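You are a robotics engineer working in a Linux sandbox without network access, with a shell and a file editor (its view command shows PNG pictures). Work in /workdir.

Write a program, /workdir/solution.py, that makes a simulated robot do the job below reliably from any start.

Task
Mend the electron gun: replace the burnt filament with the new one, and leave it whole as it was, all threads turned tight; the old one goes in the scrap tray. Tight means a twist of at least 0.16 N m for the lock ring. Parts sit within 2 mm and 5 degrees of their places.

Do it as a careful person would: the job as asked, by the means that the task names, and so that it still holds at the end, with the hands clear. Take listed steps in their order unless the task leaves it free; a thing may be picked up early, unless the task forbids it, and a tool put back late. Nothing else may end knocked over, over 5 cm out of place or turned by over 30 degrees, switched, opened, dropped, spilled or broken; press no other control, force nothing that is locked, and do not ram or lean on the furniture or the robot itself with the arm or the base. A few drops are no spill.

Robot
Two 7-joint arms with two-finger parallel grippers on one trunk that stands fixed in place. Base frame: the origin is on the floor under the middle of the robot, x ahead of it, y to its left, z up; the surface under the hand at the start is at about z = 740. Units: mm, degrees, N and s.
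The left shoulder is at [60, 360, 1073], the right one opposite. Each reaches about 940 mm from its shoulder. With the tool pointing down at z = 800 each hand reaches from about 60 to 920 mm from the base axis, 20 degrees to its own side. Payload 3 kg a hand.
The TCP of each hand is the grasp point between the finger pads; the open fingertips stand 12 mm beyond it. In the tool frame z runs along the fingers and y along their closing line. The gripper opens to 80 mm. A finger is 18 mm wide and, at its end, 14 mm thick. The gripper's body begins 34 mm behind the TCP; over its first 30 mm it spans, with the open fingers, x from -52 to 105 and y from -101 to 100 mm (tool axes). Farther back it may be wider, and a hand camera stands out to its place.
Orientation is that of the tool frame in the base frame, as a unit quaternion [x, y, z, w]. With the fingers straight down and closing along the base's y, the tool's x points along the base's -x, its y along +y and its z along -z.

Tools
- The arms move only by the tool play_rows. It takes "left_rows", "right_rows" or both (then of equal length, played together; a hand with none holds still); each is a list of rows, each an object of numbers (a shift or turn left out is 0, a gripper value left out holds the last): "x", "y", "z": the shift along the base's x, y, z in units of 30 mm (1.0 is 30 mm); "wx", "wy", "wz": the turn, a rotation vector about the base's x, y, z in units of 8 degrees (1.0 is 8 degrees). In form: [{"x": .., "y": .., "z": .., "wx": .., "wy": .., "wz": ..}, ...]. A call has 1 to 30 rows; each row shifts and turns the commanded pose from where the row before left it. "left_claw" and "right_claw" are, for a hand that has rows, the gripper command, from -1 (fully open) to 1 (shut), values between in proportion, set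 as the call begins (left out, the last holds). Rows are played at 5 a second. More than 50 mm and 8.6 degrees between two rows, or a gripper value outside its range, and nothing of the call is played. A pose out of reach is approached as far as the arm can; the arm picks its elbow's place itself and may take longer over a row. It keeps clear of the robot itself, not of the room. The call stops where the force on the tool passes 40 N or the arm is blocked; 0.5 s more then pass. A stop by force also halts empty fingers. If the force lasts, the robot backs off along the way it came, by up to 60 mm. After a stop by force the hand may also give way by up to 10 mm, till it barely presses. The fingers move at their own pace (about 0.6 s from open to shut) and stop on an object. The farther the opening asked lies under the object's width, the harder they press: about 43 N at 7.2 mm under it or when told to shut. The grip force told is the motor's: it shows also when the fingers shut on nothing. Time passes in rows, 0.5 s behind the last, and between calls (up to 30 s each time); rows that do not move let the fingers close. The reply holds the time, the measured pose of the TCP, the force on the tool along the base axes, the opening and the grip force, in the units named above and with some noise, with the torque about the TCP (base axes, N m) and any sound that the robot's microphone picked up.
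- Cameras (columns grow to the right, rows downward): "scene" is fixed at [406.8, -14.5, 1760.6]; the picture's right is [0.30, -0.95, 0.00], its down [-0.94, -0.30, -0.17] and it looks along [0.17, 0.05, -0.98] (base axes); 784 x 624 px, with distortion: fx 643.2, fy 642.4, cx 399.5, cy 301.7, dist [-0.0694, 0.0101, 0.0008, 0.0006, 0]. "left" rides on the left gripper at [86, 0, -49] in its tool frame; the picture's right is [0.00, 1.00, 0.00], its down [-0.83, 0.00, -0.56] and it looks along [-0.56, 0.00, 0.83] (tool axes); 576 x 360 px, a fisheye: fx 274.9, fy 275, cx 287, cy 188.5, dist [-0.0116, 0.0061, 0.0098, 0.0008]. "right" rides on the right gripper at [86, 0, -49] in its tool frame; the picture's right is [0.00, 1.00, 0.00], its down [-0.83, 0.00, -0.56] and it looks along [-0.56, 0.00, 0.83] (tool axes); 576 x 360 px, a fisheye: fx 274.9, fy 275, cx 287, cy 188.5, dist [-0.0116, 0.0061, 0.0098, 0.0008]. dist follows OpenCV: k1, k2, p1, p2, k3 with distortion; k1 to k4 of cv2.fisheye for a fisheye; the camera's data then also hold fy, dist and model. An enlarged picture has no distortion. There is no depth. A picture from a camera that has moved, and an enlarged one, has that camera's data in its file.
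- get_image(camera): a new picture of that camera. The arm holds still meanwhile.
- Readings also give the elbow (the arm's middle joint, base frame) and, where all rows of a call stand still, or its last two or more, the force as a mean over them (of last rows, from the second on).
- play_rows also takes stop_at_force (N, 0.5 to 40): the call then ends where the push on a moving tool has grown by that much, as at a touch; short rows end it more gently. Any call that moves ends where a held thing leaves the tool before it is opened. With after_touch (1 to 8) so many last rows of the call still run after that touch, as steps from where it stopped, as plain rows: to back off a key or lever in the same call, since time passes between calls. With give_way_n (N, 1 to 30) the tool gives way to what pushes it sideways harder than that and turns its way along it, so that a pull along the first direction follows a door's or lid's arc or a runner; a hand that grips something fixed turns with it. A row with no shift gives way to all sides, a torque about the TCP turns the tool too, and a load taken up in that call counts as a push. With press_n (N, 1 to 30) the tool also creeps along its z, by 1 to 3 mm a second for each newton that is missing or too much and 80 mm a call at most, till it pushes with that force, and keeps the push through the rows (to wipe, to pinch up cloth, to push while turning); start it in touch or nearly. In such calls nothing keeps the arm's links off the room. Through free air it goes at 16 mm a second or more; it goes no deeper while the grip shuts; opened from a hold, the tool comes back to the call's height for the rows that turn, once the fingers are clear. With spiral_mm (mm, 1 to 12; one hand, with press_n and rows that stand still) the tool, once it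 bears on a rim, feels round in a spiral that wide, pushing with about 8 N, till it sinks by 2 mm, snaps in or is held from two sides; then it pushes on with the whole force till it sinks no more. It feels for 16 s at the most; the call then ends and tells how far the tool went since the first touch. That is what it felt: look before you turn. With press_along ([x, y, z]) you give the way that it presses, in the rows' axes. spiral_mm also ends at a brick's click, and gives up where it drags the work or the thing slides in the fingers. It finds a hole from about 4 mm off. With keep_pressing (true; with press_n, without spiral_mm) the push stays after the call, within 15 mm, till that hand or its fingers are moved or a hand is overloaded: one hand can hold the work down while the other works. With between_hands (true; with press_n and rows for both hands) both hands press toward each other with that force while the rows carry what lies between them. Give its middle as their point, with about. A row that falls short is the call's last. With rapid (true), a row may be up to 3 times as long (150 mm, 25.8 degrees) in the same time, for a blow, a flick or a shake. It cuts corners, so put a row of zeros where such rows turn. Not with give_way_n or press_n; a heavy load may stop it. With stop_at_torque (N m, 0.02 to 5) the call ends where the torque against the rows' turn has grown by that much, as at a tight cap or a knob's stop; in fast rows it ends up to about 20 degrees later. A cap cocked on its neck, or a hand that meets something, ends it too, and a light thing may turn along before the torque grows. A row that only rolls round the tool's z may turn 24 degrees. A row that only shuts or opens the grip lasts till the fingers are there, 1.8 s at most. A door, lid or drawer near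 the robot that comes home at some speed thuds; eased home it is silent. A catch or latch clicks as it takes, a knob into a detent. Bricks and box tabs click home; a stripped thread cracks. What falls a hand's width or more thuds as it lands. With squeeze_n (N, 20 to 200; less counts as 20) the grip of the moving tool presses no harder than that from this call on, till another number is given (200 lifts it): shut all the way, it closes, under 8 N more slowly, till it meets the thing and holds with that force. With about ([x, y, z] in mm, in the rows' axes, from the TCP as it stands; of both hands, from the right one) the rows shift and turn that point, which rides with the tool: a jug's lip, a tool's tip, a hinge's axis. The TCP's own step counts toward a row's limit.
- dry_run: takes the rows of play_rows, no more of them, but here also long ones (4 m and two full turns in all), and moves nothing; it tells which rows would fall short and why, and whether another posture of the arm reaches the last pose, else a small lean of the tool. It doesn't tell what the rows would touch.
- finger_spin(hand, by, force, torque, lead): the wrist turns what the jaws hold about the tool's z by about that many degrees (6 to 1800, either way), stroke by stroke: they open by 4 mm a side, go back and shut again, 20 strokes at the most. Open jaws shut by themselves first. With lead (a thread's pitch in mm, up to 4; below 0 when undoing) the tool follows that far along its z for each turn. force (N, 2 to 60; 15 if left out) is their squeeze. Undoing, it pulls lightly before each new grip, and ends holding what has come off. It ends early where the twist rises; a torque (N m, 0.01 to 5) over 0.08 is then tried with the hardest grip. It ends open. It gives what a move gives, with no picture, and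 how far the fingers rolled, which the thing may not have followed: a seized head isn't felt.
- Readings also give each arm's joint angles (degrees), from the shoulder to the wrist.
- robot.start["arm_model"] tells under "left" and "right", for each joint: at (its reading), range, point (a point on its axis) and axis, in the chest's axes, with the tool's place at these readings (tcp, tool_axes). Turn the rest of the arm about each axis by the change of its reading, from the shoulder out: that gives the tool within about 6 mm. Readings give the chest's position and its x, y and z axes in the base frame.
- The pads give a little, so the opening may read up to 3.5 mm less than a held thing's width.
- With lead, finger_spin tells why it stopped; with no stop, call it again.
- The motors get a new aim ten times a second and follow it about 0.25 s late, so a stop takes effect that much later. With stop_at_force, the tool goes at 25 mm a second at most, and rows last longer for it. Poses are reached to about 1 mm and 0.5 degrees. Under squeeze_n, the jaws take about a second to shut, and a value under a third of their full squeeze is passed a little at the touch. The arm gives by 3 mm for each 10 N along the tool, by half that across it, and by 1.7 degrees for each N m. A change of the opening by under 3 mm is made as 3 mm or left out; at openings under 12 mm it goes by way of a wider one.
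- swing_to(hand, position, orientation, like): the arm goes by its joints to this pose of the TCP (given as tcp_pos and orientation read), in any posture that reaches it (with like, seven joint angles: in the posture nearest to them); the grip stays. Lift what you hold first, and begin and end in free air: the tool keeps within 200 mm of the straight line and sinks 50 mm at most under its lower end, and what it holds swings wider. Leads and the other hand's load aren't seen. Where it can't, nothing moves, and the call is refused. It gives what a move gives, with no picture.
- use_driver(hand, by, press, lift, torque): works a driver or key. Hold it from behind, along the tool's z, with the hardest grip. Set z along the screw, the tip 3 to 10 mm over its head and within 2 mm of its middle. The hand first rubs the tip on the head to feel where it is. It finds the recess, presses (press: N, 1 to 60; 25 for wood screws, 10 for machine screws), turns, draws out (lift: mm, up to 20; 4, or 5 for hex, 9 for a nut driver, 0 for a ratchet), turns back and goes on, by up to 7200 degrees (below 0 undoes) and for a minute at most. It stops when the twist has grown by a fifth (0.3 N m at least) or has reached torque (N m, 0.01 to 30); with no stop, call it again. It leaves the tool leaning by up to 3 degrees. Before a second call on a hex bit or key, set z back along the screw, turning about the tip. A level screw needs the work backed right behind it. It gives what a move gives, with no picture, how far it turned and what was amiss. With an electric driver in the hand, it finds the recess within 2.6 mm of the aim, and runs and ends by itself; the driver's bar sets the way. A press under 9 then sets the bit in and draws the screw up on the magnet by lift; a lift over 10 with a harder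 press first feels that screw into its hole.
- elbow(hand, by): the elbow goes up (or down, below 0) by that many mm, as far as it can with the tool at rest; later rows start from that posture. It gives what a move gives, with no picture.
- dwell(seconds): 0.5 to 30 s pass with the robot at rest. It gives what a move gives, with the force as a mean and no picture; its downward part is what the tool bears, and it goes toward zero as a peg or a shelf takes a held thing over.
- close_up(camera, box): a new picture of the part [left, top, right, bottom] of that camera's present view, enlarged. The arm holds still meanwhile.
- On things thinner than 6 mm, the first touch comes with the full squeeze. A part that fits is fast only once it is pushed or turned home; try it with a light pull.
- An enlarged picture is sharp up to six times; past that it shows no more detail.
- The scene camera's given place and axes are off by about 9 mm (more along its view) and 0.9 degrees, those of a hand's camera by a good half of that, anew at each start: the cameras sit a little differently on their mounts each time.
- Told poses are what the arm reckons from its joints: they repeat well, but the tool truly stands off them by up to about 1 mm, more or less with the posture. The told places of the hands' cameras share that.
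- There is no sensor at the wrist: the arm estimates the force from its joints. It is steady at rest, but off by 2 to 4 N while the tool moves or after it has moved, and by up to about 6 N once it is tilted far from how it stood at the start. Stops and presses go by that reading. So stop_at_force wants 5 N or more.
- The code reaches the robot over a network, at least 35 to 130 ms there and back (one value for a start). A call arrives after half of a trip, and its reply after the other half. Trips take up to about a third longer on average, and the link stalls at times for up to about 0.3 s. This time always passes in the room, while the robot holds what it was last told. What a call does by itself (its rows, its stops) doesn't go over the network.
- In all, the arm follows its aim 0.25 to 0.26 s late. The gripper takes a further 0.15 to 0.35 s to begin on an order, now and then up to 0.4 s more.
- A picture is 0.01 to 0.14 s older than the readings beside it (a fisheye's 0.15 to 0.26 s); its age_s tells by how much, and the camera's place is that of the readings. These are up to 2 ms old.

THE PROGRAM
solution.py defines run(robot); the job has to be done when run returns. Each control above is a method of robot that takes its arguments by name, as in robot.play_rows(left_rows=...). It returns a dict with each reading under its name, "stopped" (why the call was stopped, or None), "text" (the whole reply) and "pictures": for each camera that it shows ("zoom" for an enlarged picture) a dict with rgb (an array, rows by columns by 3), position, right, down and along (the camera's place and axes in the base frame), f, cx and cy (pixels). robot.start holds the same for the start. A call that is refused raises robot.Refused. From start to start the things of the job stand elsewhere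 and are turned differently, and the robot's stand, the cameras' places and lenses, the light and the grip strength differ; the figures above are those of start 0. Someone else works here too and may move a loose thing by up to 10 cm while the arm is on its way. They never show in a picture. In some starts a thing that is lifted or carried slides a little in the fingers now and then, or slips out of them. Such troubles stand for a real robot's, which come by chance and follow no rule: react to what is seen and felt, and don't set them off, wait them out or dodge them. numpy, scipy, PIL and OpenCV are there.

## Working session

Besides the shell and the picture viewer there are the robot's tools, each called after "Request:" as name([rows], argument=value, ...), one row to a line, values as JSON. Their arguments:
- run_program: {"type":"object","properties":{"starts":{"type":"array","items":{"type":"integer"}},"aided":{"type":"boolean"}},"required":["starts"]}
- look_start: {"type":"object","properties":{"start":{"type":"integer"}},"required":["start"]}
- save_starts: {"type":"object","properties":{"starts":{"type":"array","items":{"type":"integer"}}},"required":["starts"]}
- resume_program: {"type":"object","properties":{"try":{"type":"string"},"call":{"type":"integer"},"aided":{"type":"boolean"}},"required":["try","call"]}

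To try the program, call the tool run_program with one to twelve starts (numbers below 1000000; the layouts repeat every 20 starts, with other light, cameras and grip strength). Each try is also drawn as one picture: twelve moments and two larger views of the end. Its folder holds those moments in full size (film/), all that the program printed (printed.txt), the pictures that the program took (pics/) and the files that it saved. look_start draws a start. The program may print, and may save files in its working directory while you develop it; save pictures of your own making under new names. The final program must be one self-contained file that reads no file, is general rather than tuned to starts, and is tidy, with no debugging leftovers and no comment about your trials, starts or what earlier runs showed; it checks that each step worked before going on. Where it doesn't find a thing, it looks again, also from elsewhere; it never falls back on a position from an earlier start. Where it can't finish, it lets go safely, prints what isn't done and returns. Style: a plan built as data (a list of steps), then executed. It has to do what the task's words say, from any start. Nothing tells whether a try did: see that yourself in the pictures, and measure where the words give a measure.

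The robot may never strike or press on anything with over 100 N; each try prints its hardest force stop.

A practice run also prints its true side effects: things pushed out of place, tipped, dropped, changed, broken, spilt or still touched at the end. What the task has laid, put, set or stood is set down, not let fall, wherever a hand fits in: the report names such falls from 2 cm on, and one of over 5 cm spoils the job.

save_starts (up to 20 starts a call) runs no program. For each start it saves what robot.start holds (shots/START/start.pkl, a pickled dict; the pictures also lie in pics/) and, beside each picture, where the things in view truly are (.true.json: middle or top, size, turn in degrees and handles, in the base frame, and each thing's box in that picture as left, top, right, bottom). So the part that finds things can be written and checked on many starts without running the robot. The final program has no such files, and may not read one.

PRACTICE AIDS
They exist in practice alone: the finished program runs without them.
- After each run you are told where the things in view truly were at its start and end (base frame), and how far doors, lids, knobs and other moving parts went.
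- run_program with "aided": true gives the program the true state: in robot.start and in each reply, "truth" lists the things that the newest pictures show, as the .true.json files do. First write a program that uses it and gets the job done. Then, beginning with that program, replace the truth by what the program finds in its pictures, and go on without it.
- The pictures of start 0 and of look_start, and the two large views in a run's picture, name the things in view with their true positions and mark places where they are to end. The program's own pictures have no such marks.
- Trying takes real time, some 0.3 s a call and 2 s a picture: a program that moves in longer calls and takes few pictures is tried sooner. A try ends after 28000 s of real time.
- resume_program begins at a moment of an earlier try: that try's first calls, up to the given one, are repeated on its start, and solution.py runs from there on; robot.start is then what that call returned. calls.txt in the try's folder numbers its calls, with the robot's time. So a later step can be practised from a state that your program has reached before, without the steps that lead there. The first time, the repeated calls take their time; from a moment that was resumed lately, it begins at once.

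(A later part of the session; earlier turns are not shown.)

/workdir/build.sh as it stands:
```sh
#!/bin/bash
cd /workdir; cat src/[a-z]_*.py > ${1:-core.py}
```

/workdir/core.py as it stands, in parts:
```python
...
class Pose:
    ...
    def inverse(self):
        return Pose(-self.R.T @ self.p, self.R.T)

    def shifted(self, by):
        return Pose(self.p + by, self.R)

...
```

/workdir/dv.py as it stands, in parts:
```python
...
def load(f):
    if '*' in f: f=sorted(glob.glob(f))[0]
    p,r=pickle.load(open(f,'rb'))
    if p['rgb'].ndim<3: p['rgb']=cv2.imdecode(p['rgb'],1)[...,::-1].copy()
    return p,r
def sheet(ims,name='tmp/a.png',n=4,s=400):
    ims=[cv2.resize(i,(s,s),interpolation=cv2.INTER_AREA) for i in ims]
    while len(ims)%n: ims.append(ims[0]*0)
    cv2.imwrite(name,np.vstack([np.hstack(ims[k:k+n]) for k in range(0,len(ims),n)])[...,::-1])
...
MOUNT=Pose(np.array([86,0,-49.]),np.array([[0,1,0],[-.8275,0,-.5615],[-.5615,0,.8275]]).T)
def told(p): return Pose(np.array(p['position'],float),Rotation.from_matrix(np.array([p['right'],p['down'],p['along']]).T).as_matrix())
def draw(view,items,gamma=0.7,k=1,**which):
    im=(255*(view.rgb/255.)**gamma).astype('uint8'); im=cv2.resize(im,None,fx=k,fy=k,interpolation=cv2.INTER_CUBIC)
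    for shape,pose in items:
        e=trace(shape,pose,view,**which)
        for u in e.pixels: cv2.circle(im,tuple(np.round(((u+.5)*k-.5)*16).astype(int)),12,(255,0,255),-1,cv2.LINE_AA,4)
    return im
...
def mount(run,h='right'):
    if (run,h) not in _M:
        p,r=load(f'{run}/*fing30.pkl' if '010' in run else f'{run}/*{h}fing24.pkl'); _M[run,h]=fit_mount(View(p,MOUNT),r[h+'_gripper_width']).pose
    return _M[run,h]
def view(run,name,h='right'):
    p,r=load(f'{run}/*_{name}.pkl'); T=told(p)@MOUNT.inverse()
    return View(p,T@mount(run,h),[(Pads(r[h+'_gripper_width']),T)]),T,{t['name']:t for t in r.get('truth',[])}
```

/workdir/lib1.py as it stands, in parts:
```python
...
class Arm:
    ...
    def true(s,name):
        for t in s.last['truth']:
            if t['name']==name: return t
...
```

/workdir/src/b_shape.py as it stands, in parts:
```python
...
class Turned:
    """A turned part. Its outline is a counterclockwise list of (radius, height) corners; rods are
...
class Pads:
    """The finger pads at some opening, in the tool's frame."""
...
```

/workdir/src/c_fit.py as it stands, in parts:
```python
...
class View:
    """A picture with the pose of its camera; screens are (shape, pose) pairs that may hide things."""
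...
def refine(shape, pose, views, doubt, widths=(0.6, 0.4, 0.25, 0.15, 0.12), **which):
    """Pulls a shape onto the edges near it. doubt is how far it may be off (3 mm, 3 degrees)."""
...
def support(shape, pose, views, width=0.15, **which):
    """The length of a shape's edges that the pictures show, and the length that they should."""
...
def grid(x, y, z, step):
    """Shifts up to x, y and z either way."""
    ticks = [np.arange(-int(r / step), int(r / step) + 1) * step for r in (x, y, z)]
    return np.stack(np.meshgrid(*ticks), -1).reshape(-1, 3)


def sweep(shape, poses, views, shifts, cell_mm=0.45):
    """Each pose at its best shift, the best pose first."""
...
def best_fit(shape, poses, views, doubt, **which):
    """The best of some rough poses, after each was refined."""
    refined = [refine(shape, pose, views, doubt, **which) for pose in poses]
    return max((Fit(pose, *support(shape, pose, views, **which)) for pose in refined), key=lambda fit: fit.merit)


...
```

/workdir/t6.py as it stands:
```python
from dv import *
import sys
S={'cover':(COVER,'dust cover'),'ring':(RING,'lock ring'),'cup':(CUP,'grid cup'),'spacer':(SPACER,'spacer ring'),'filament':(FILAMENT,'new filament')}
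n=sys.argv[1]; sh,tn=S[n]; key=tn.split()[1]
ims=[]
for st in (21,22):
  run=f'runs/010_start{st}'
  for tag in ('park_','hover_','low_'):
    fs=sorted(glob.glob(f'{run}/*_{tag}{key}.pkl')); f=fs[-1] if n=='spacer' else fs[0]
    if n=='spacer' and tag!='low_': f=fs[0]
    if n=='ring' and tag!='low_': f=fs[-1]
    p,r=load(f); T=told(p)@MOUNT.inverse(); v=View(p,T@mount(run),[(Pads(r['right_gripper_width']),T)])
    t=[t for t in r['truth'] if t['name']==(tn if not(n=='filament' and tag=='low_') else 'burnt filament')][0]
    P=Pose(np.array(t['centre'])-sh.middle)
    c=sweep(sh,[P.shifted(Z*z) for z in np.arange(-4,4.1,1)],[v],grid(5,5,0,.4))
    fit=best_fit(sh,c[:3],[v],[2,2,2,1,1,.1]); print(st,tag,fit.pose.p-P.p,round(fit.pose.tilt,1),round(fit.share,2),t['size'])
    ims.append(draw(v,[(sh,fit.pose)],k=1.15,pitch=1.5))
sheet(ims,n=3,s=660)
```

View /workdir/tmp/a.png

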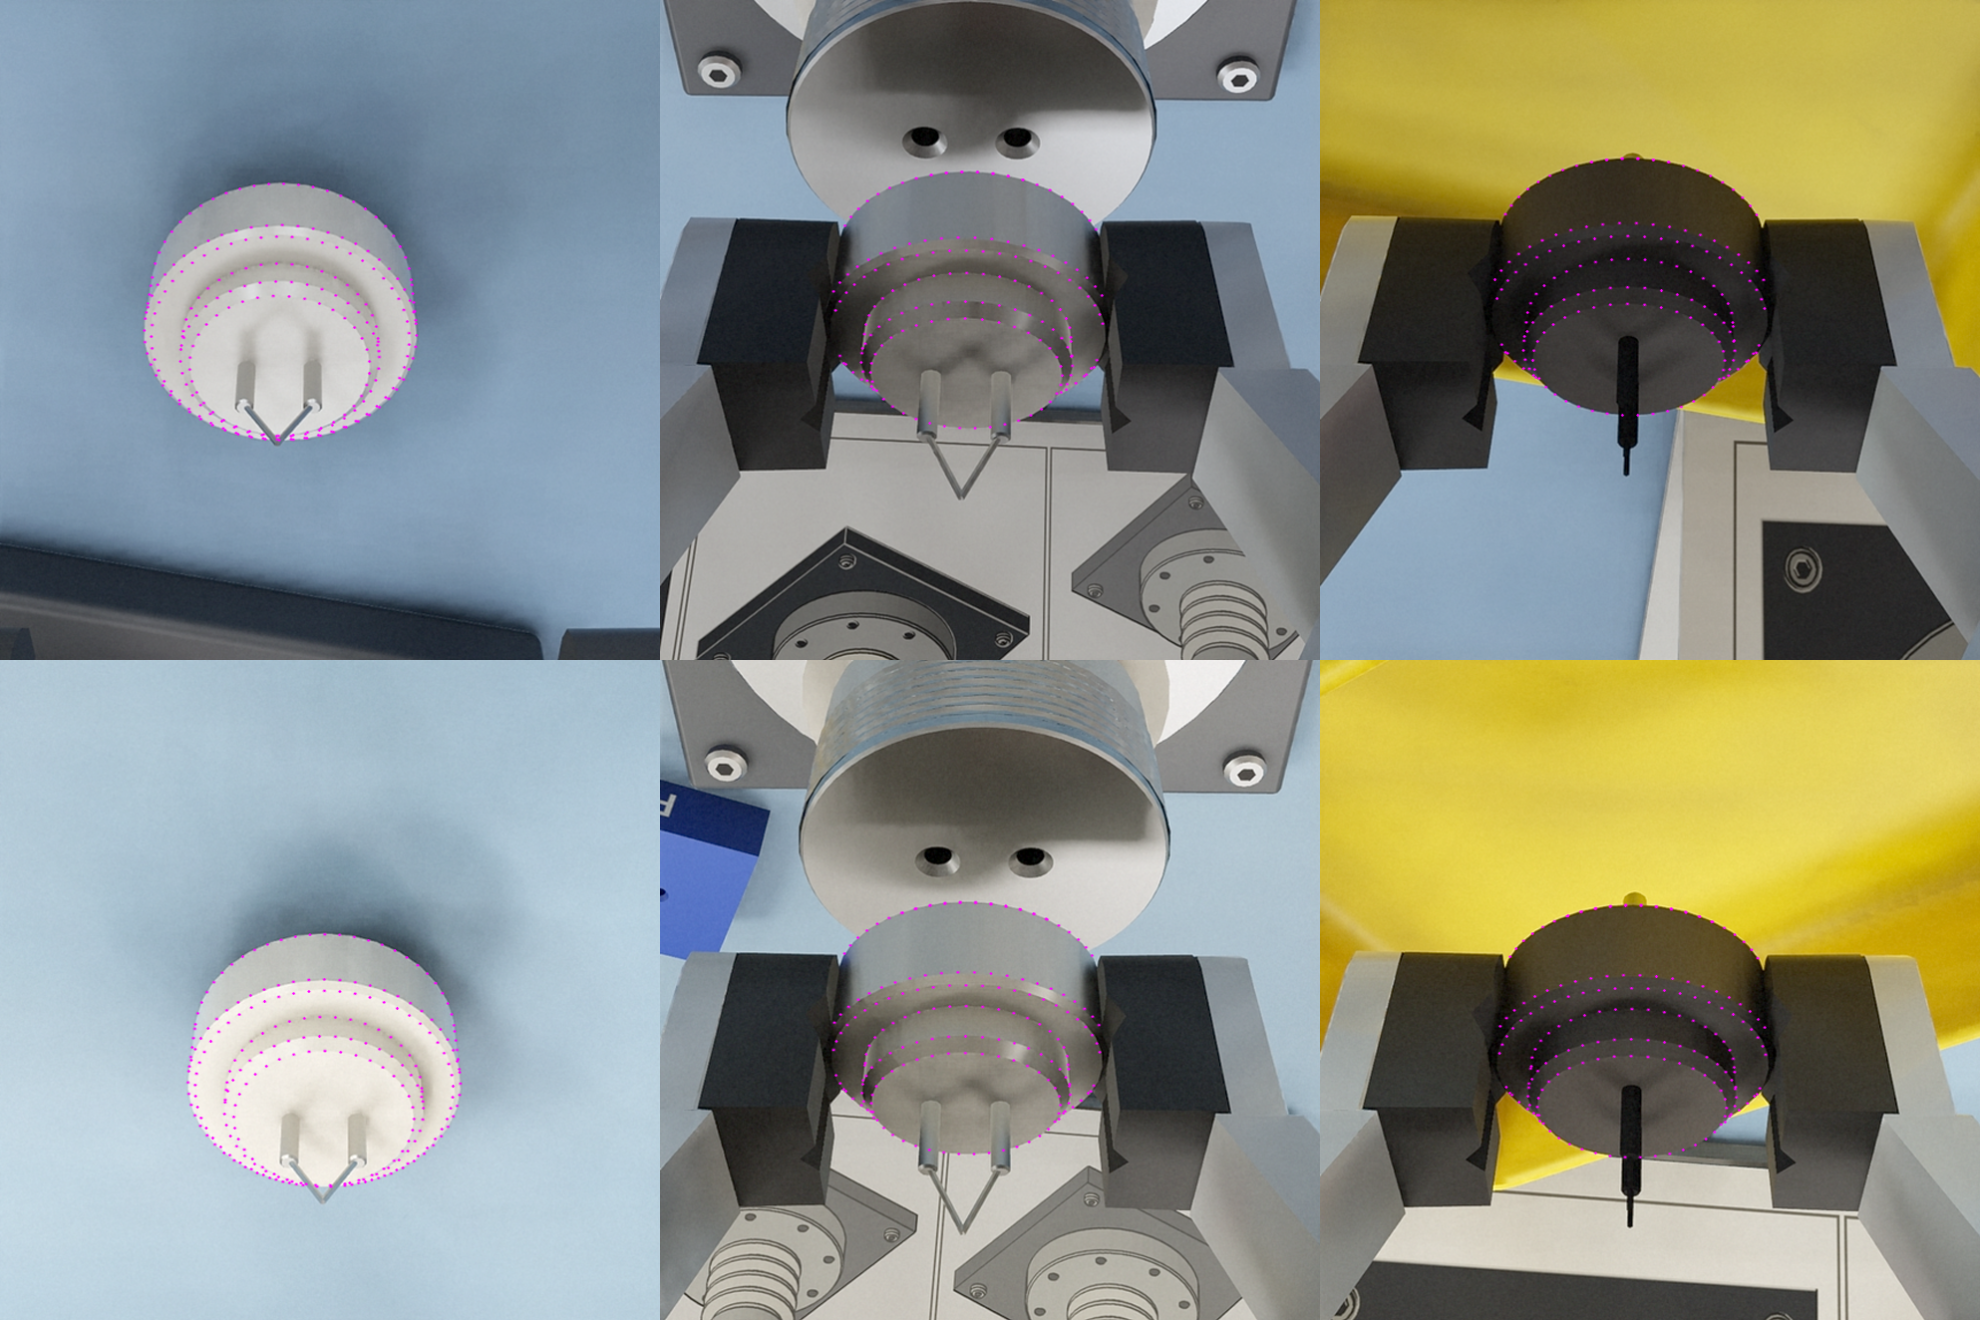

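```bash
cd /workdir && python t6.py spacer && cp tmp/a.png tmp/b.png && python t6.py cup && cp tmp/a.png tmp/c.png && python t6.py ring
```

```text
21 park_ [ 0.1  -1.28 -0.43] 0.1 0.78 [32.0, 32.0, 9.0]
21 hover_ [-0.08 -0.29 -0.6 ] 0.7 0.8 [32.0, 32.0, 9.0]
21 low_ [ 0.26 -0.1  -0.42] 0.3 0.8 [32.0, 32.0, 9.0]
22 park_ [-0.03  2.43  1.23] 0.5 0.79 [32.0, 32.0, 9.0]
22 hover_ [ 0.35  0.96 -0.47] 0.1 0.76 [32.0, 32.0, 9.0]
22 low_ [-0.3   0.78 -0.58] 0.8 0.77 [32.0, 32.0, 9.0]
21 park_ [ 1.43  0.19 -0.54] 1.0 0.55 [44.0, 44.0, 31.0]
21 hover_ [ 0.86  1.59 -1.85] 1.0 0.51 [44.0, 44.0, 31.0]
21 low_ [ 1.55  0.28 -1.99] 0.3 0.48 [44.0, 44.0, 31.0]
22 park_ [ 1.27  0.27 -0.06] 1.1 0.53 [44.0, 44.0, 31.0]
22 hover_ [-0.47  1.9  -1.68] 0.3 0.51 [44.0, 44.0, 31.0]
22 low_ [ 1.87  0.9  -1.5 ] 1.1 0.45 [44.0, 44.0, 31.0]
21 park_ [-0.16  0.79  0.46] 0.2 0.54 [54.0, 54.0, 16.0]
21 hover_ [ 0.72 -1.43 -0.14] 0.6 0.56 [54.0, 54.0, 16.0]
21 low_ [-0.64  0.45  0.18] 0.4 0.56 [54.0, 54.0, 16.0]
22 park_ [-0.47  0.92  1.84] 0.4 0.53 [54.0, 54.0, 16.0]
22 hover_ [ 0.38 -0.    0.44] 0.4 0.53 [54.0, 54.0, 16.0]
22 low_ [-1.37  0.14  0.22] 0.1 0.55 [54.0, 54.0, 16.0]
```

View /workdir/tmp/b.png

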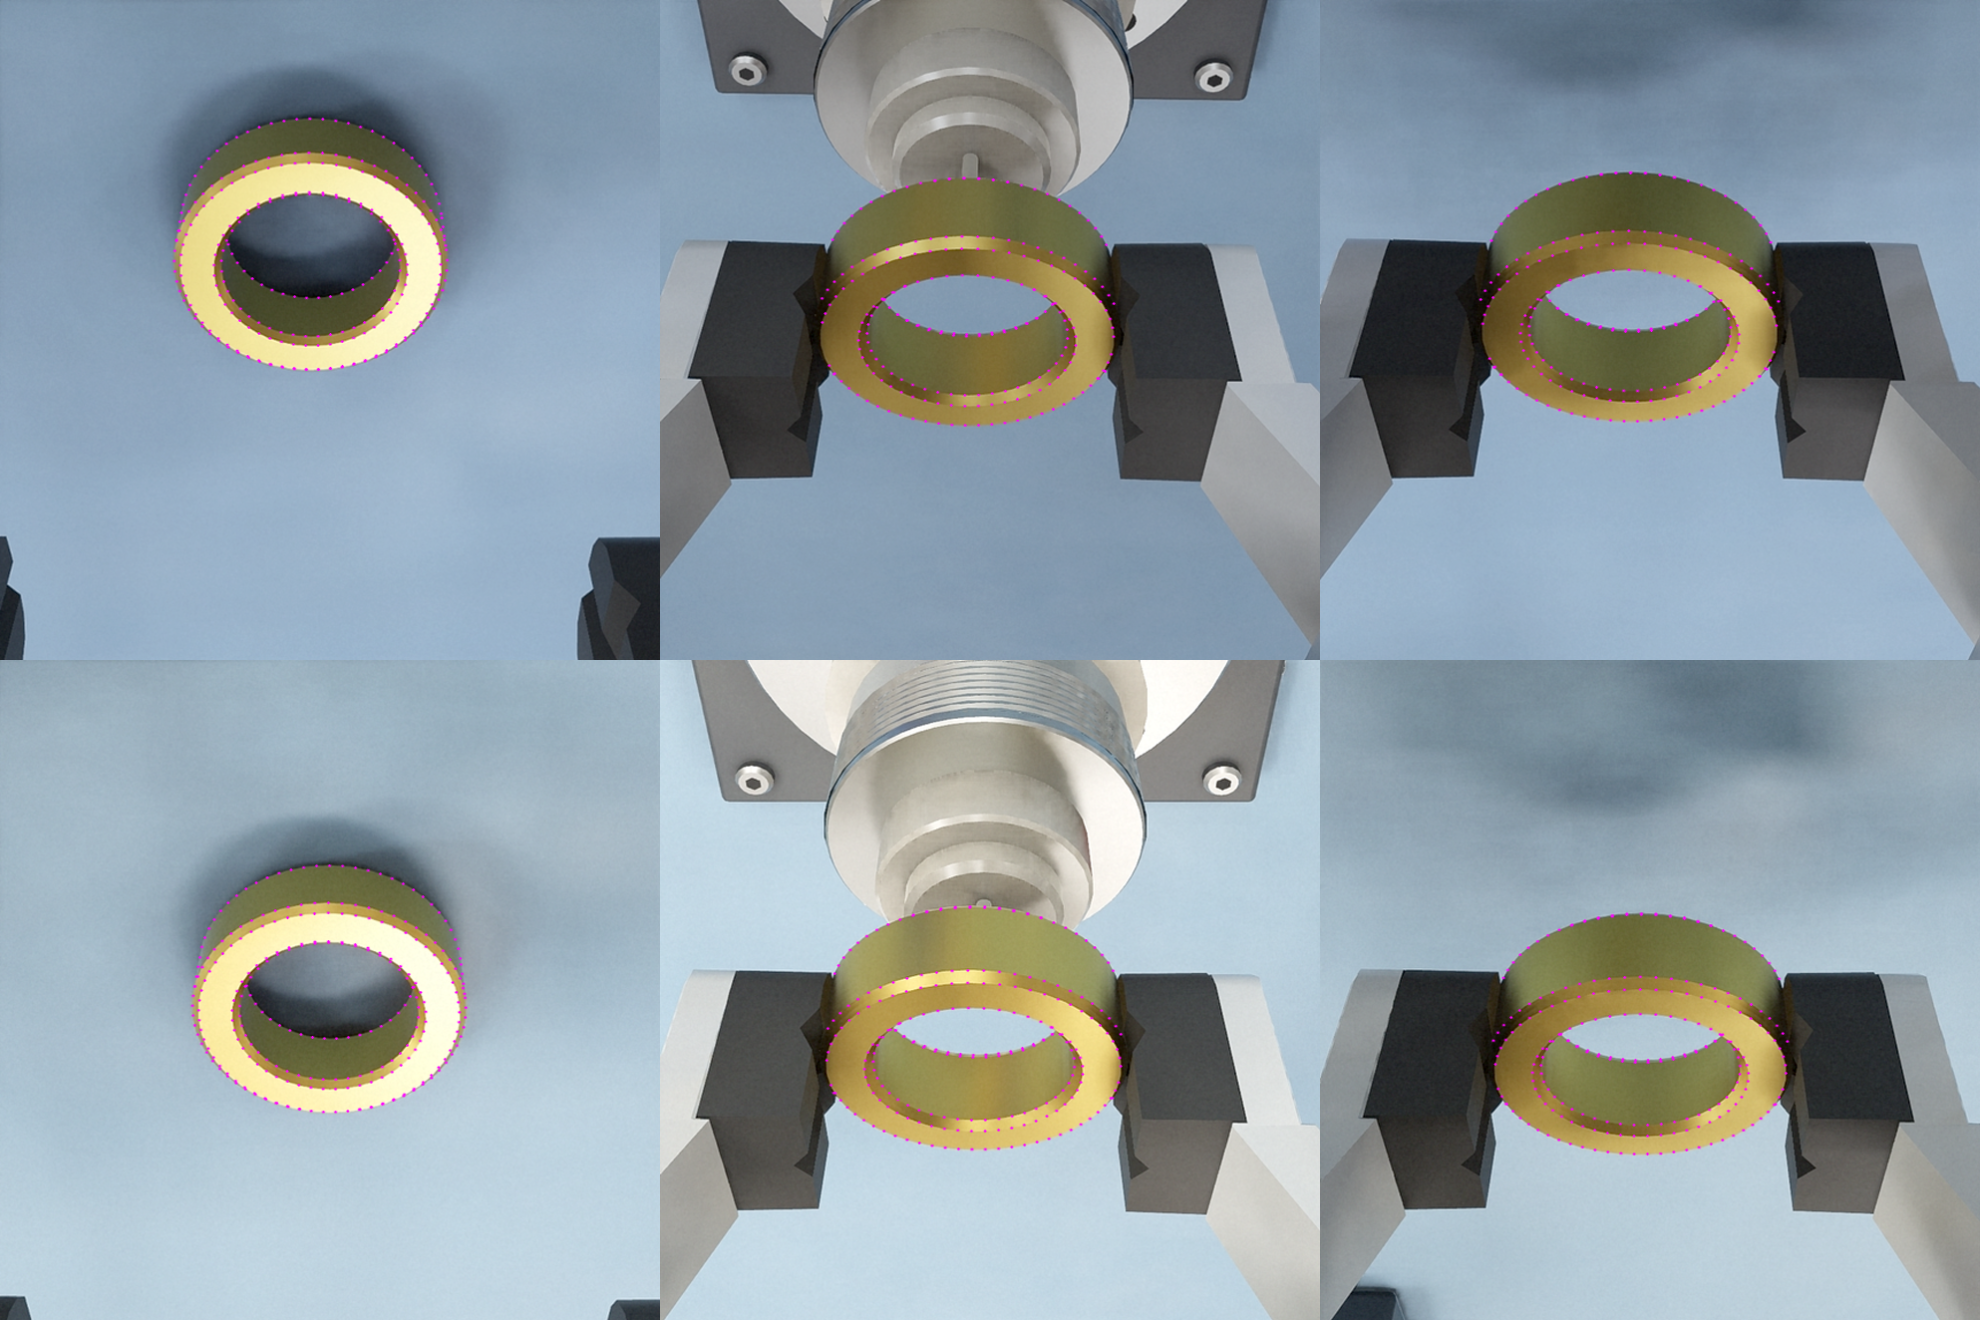

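View /workdir/tmp/c.png

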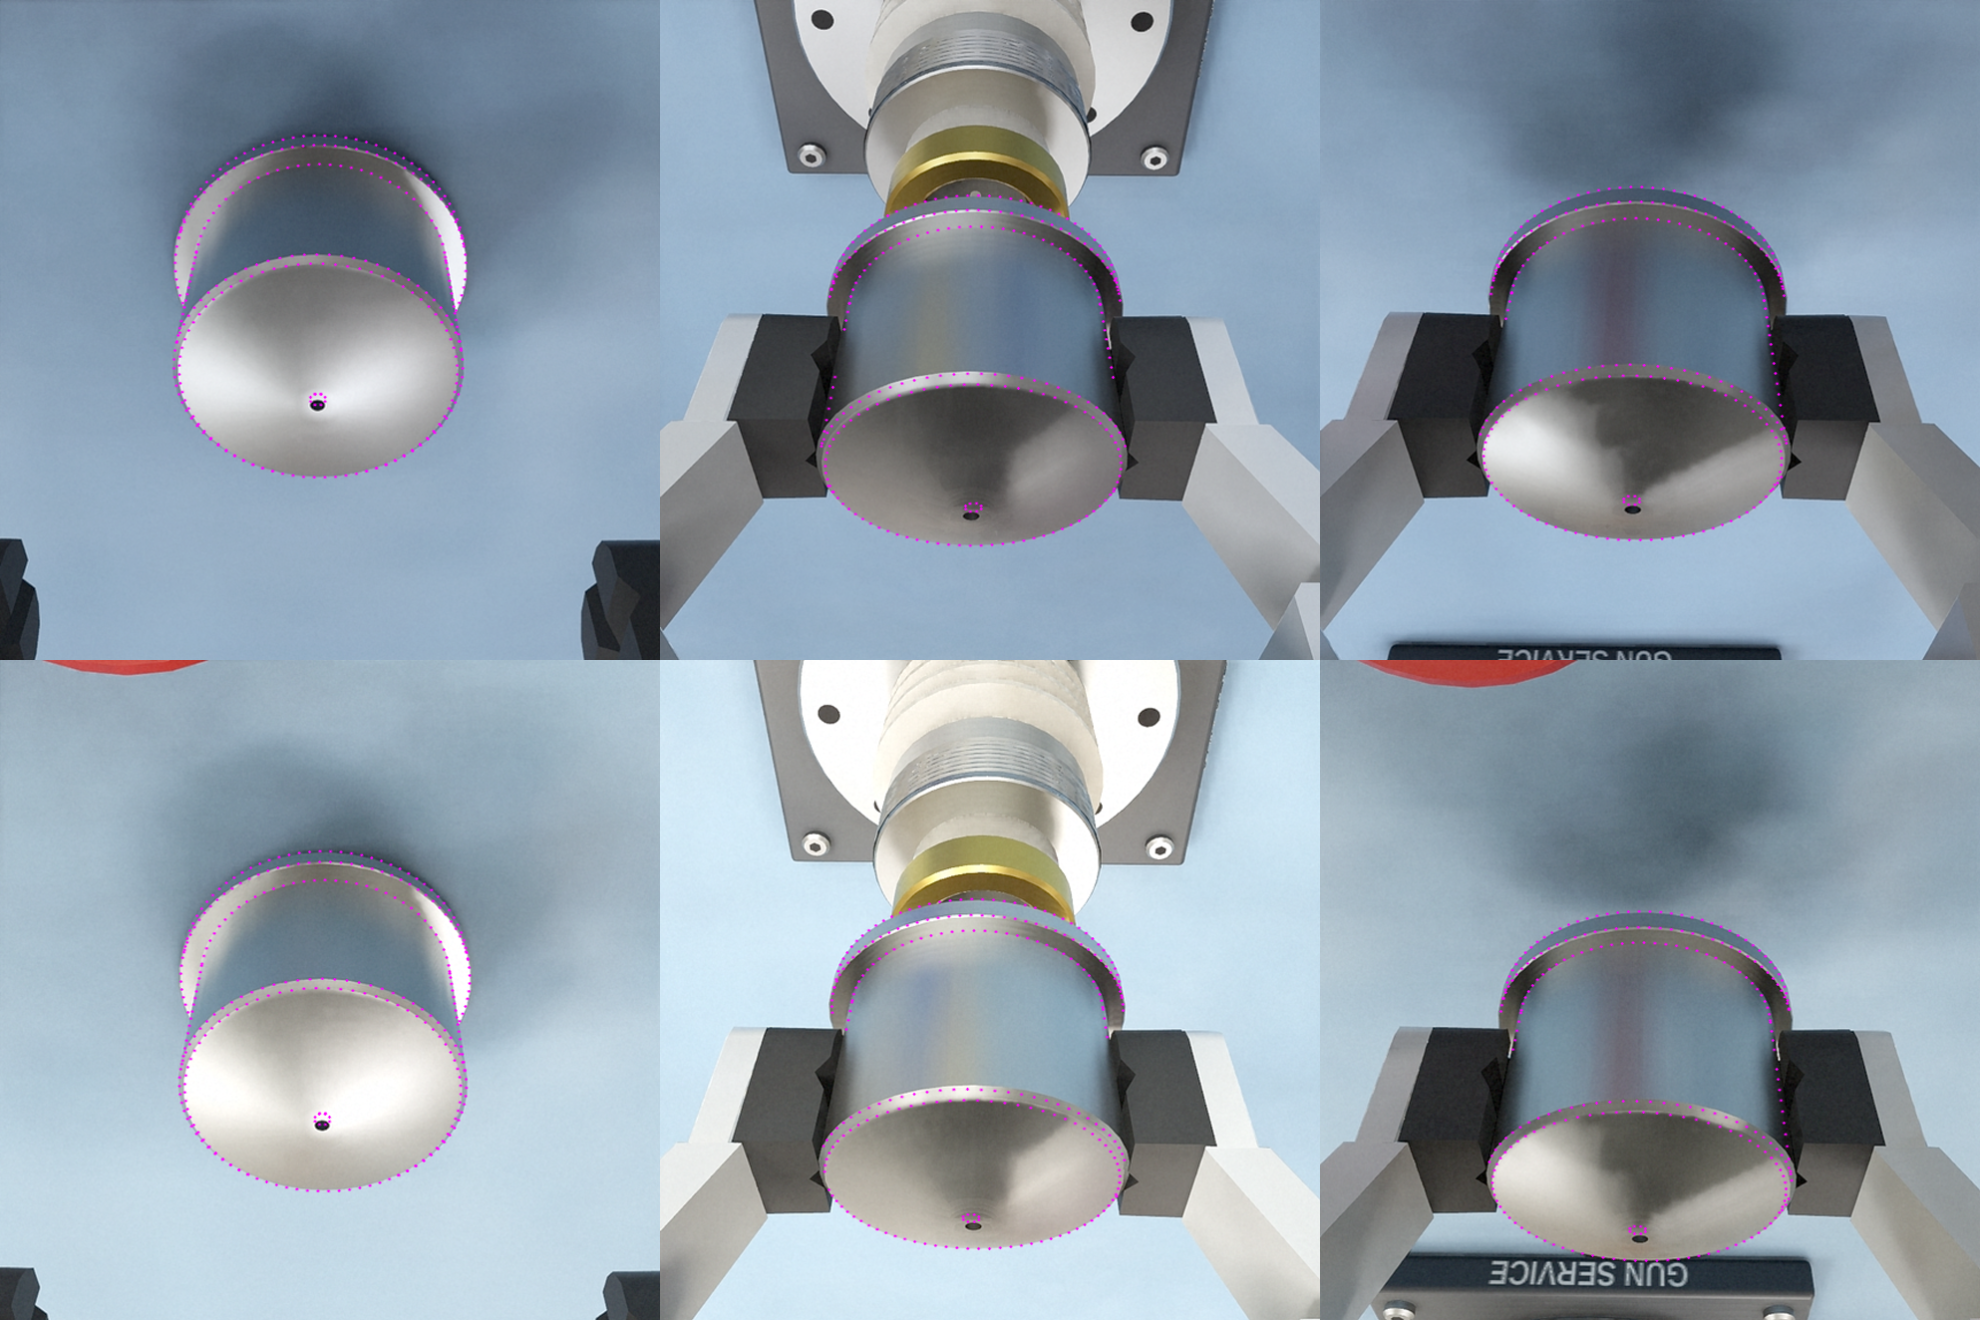

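View /workdir/tmp/a.png

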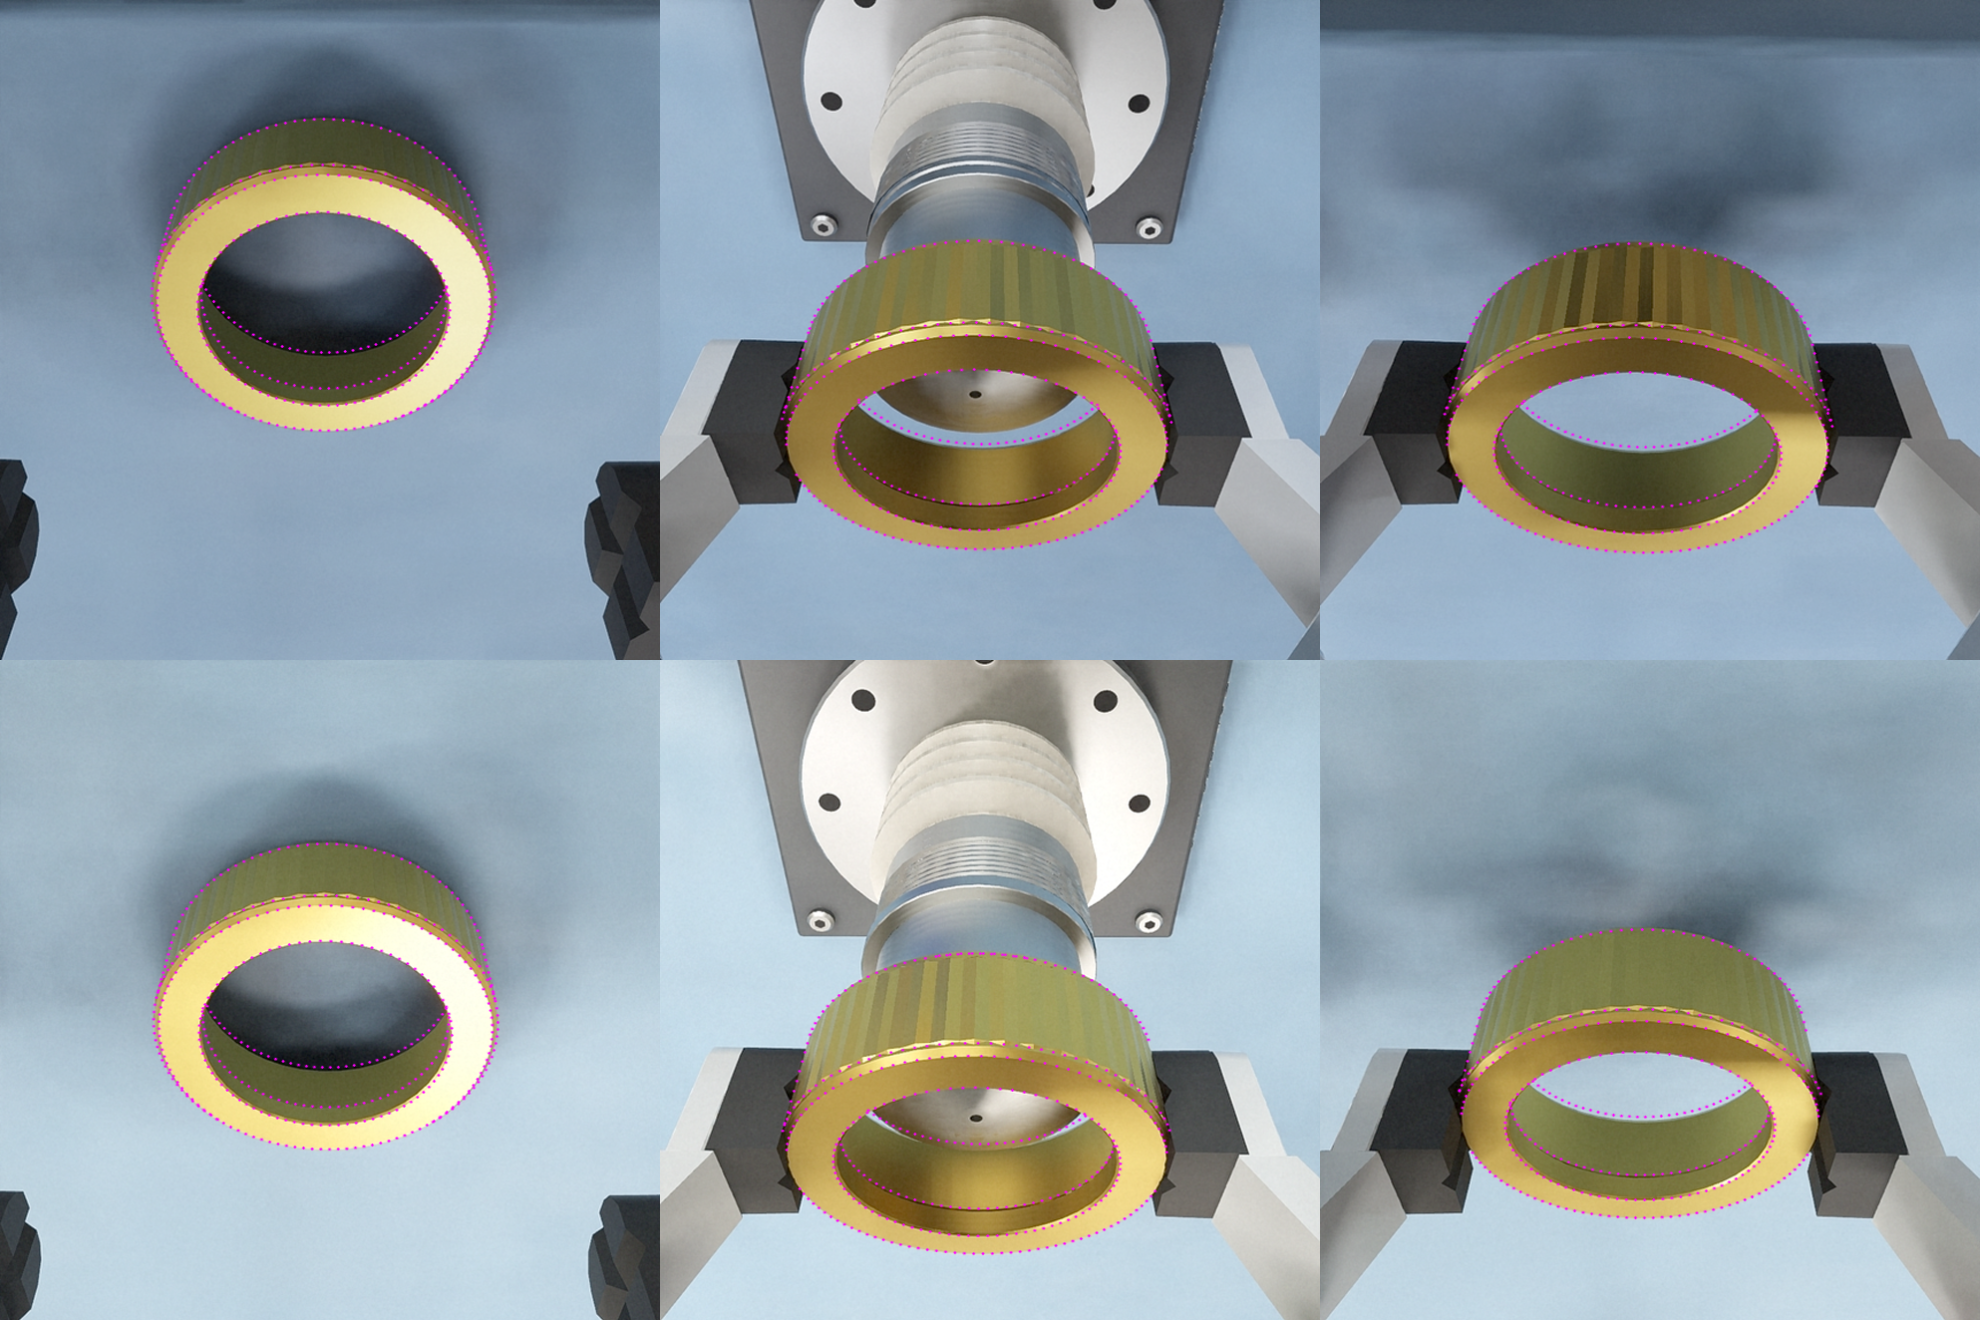

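```bash
cd /workdir && cat > t7.py <<'EOF'
from dv import *
import sys
n=sys.argv[1]
def mk(n,x):
    if n=='cup':
        fl,fc,h,c1,c2,top,hr=x
        return Turned([(17,0),(21.5,0),(22,.5),(22,fl-fc),(22-fc,fl),(19,fl),(19,h),(19-c1,h+c2),(hr,top),(hr,top-2),(17,25)])
    if n=='ring':
        R,zb,zt,Rt,ri,lip,rb=x
        return Turned([(rb,0),(26,0),(R,zb),(R,zt),(Rt,16),(ri,16),(ri,lip),(rb,lip)])
    if n=='cover':
        zb,zt,Rt=x
        return Turned([(20,0),(22,0),(22.5,zb),(22.5,zt),(Rt,29),(0,29),(0,26.5),(20,26.5)])
    if n=='filament':
        zb,zt,Rt,Rb,zc,Rc=x
        return Turned([(0,0),(14-zb,0),(14,zb),(14,zt),(Rt,9),(Rb,9),(Rb,zc),(Rc,13),(0,13)])
x={'cup':[3,.4,25.5,.8,.8,31,1],'ring':[26.9,1,15,26,19.75,12,23.2],'cover':[.5,27.5,21],'filament':[.5,8.2,13.2,10,12,9]}[n]; x=np.array(x,float)
tn={'cover':'dust cover','ring':'lock ring','cup':'grid cup','filament':'new filament'}[n]; key=tn.split()[1]
D=[]; sh=mk(n,x)
for st in (21,22,27,30):
  run=f'runs/010_start{st}'
  for tag in ('park_','hover_','low_'):
    fs=sorted(glob.glob(f'{run}/*_{tag}{key}.pkl'))
    if not fs or (n=='ring' and tag!='low_' and len(fs)<2): continue
    f=fs[-1] if n=='ring' and tag!='low_' else fs[0]
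    p,r=load(f); T=told(p)@MOUNT.inverse(); v=View(p,T@mount(run),[(Pads(r['right_gripper_width']),T)])
    t=[t for t in r['truth'] if t['name']==(tn if not(n=='filament' and tag=='low_') else 'burnt filament')][0]
    P=Pose(np.array(t['centre'])-sh.middle)
    c=sweep(sh,[P.shifted(Z*z) for z in np.arange(-4,4.1,1)],[v],grid(5,5,0,.4))
    fit=best_fit(sh,c[:3],[v],[2,2,2,.5,.5,.1]); D.append([v,fit.pose,P,tag])
def score(x,upd=False):
    sh=mk(n,x); s=d=0
    for e in D:
        P=refine(sh,e[1],[e[0]],[2,2,2,.3,.3,.1],widths=(.25,.15,.12)); a,b=support(sh,P,[e[0]],.12); s+=a; d+=b
        if upd: e[1]=P
    return s-.3*d,s/d
best=score(x,1); print(len(D),best)
for step in (.4,.4,.2,.2,.1):
    for i in range(len(x)):
        for sg in (1,-1):
            ok=False
            while True:
                y=x.copy(); y[i]+=sg*step
                if y.min()<0.05: break
                s=score(y)
                if s>best: x,best,ok=y,s,True; score(x,1)
                else: break
            if ok: break
    print(x,best)
for v,P,P0,tag in D: print(tag,P.p-P0.p,round(P.tilt,1))
sheet([draw(v,[(mk(n,x),P)],k=1.15,pitch=1.5) for v,P,_,_ in D[:3]],f'tmp/{n}.png',n=3,s=660)
EOF
(python t7.py cup > tmp/cup.txt; python t7.py cover > tmp/cover.txt) & (python t7.py ring > tmp/ring.txt;  python t7.py filament > tmp/filament.txt); wait; tail -n 30 tmp/{cup,cover,ring,filament}.txt
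```

```text
==> tmp/cup.txt <==
7 (np.float64(523.4555638706865), np.float64(0.577990982874244))
[ 3.4  0.4 25.5  0.8  0.8 31.4  1. ] (np.float64(608.1592957110864), np.float64(0.6241951180648807))
[ 3.4  0.4 25.5  0.8  0.8 31.4  1. ] (np.float64(608.1592957110864), np.float64(0.6241951180648807))
[ 3.2  0.2 25.5  0.8  0.8 31.4  1. ] (np.float64(617.4674162556528), np.float64(0.6291325828926194))
[ 3.4  0.2 25.5  0.8  1.  31.4  0.8] (np.float64(633.8923879064321), np.float64(0.6409976607411474))
[ 3.3  0.3 25.5  0.8  1.  31.4  0.9] (np.float64(654.6865385376437), np.float64(0.6520470185524306))
park_ [0.71 0.21 0.46] 0.2
hover_ [ 0.8   0.33 -0.8 ] 0.8
low_ [ 0.24  0.32 -0.9 ] 0.6
park_ [0.38 0.28 0.98] 0.3
hover_ [-0.46  0.62 -0.69] 0.6
low_ [ 0.46  0.95 -0.48] 0.5
low_ [ 0.18  0.48 -0.73] 0.7

==> tmp/cover.txt <==
8 (np.float64(672.0703043767729), np.float64(0.6787786162426374))
[ 0.1 27.5 21. ] (np.float64(791.4167100460392), np.float64(0.7465464615105386))
[ 0.1 27.5 21. ] (np.float64(791.4167100460392), np.float64(0.7465464615105386))
[ 0.1 27.5 21. ] (np.float64(791.4167100460392), np.float64(0.7465464615105386))
[ 0.1 27.5 21. ] (np.float64(791.4167100460392), np.float64(0.7465464615105386))
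[ 0.1 27.4 21. ] (np.float64(791.6150907699413), np.float64(0.7485086200820816))
park_ [ 0.21 -0.46  0.28] 0.3
hover_ [ 0.26 -0.18 -0.59] 0.4
low_ [ 0.11  0.15 -0.28] 0.3
park_ [-0.1   1.03  0.91] 0.3
hover_ [ 0.38  0.98 -0.39] 0.3
low_ [-0.13  0.08 -0.14] 0.4
low_ [-0.55 -0.4  -1.14] 0.4
low_ [-0.04  0.09 -0.18] 0.5

==> tmp/ring.txt <==
8 (np.float64(748.846938464128), np.float64(0.5382793173787085))
[27.3   0.6  14.6  26.   19.75 12.4  23.2 ] (np.float64(1070.1722229938782), np.float64(0.6464479005586086))
[27.3   0.6  14.6  26.   19.75 12.4  23.2 ] (np.float64(1070.1722229938782), np.float64(0.6464479005586086))
[27.3   0.6  14.6  26.   19.75 12.4  23.4 ] (np.float64(1092.219333151611), np.float64(0.653535306449349))
[27.1   0.6  14.4  26.   19.75 12.4  23.6 ] (np.float64(1150.1852823069935), np.float64(0.671652021184097))
[27.    0.6  14.4  26.   19.75 12.5  23.6 ] (np.float64(1162.7736892152802), np.float64(0.6744630496937266))
park_ [-0.13  0.79  0.32] 0.1
hover_ [ 0.74 -1.09 -0.31] 0.5
low_ [-0.24  0.45 -0.02] 0.3
park_ [-0.37  0.9   1.66] 0.4
hover_ [0.42 0.57 0.18] 0.2
low_ [-0.84  0.13 -0.04] 0.2
low_ [-0.8   0.23  0.11] 0.7
low_ [-1.05  0.    0.69] 1.3

==> tmp/filament.txt <==
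7 (np.float64(298.63014215668426), np.float64(0.5498929448366953))
[ 0.5  8.2 13.2 10.  12.   9. ] (np.float64(298.63014215668426), np.float64(0.5498929448366953))
[ 0.5  8.2 13.2 10.  12.   9. ] (np.float64(298.63014215668426), np.float64(0.5498929448366953))
[ 0.5  8.4 13.4 10.  12.   9. ] (np.float64(360.4381033731393), np.float64(0.6016727501777548))
[ 0.5  8.4 13.4 10.  12.   9. ] (np.float64(360.4381033731393), np.float64(0.6016727501777548))
[ 0.5  8.4 13.4 10.  12.   9. ] (np.float64(360.4381033731393), np.float64(0.6016727501777548))
park_ [2.54 1.59 1.57] 0.7
hover_ [-0.52 -0.07  0.53] 0.6
low_ [-0.01 -0.7   0.43] 0.2
park_ [0.67 2.27 2.89] 0.7
hover_ [-0.14  0.34  0.18] 0.4
low_ [-0.1   1.2   0.44] 0.2
low_ [0.12 0.01 0.98] 0.3
```

```bash
cd /workdir && cat > src/d_parts.py <<'EOF'
# ---------------------------------------------------------------- the parts

COVER = Turned([(20, 0), (22.5, 0), (22.5, 27.5), (21, 29), (0, 29), (0, 26.5), (20, 26.5)])
RING = Turned([(23.6, 0), (26, 0), (27, .6), (27, 14.4), (26, 16), (19.75, 16), (19.75, 12.5), (23.6, 12.5)])
CUP = Turned([(17, 0), (22, 0), (22, 2.8), (19, 2.8), (19, 25), (18.2, 26), (.9, 31), (.9, 29), (17, 24)])
SPACER = Turned([(11.3, 0), (15.2, 0), (16, .8), (16, 8.2), (15.2, 9), (11.3, 9), (10.5, 8.2), (10.5, .8)])
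FILAMENT = Turned([(0, 0), (13.5, 0), (14, .5), (14, 8.4), (13.4, 9), (10, 9), (10, 12), (9, 13), (0, 13)],
                  rods=[(-5.5, 1.2, -7, 0), (5.5, 1.2, -7, 0), (-3.5, .9, 13, 19), (3.5, .9, 13, 19)])
HEAD = Turned([(0, -10), (22, -10), (22, -.6), (21.4, 0), (0, 0)], bores=[(-5.5, 2.6, 0), (5.5, 2.6, 0)])


EOF
./build.sh
python - <<'EOF'
import pickle,json,glob,numpy as np,cv2
ims=[]
for s in range(20):
    T={}
    for f in glob.glob(f'shots/{s}/**/*.true.json',recursive=True):
        j=json.load(open(f)); j=j if isinstance(j,list) else j.get('things',j)
        for t in j: T[t['name']]=t
    g,f,tr,h,l=[np.array(T[n]['centre']) for n in('dust cover','new filament','scrap tray','filament holder','leaflet')]
    d=lambda p,s:int(np.hypot(p[0]-60,p[1]-360*s))
    print(s,'gun',g[:2],'R',d(g,-1),'L',d(g,1),'| fil',f,T['new filament']['tilt'],'R',d(f,-1),'L',d(f,1),'dg',int(np.hypot(*(f-g)[:2])),'dh',int(np.hypot(*(f-h)[:2])),'| tray',tr[:2],'R',d(tr,-1),'L',d(tr,1),'| leaf',l[:2],T['leaflet']['yaw'])
for s in (0,3,7,12,15,18):
    st=pickle.load(open(f'shots/{s}/start.pkl','rb')); ims.append(np.hstack([st['pictures'][h]['rgb'] for h in('left','right')]))
cv2.imwrite('tmp/a.png',np.hstack([np.vstack(ims[:3]),np.vstack(ims[3:])])[...,::-1])
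EOF
```

```text
Traceback (most recent call last):
  File "<stdin>", line 8, in <module>
KeyError: 'leaflet'
```

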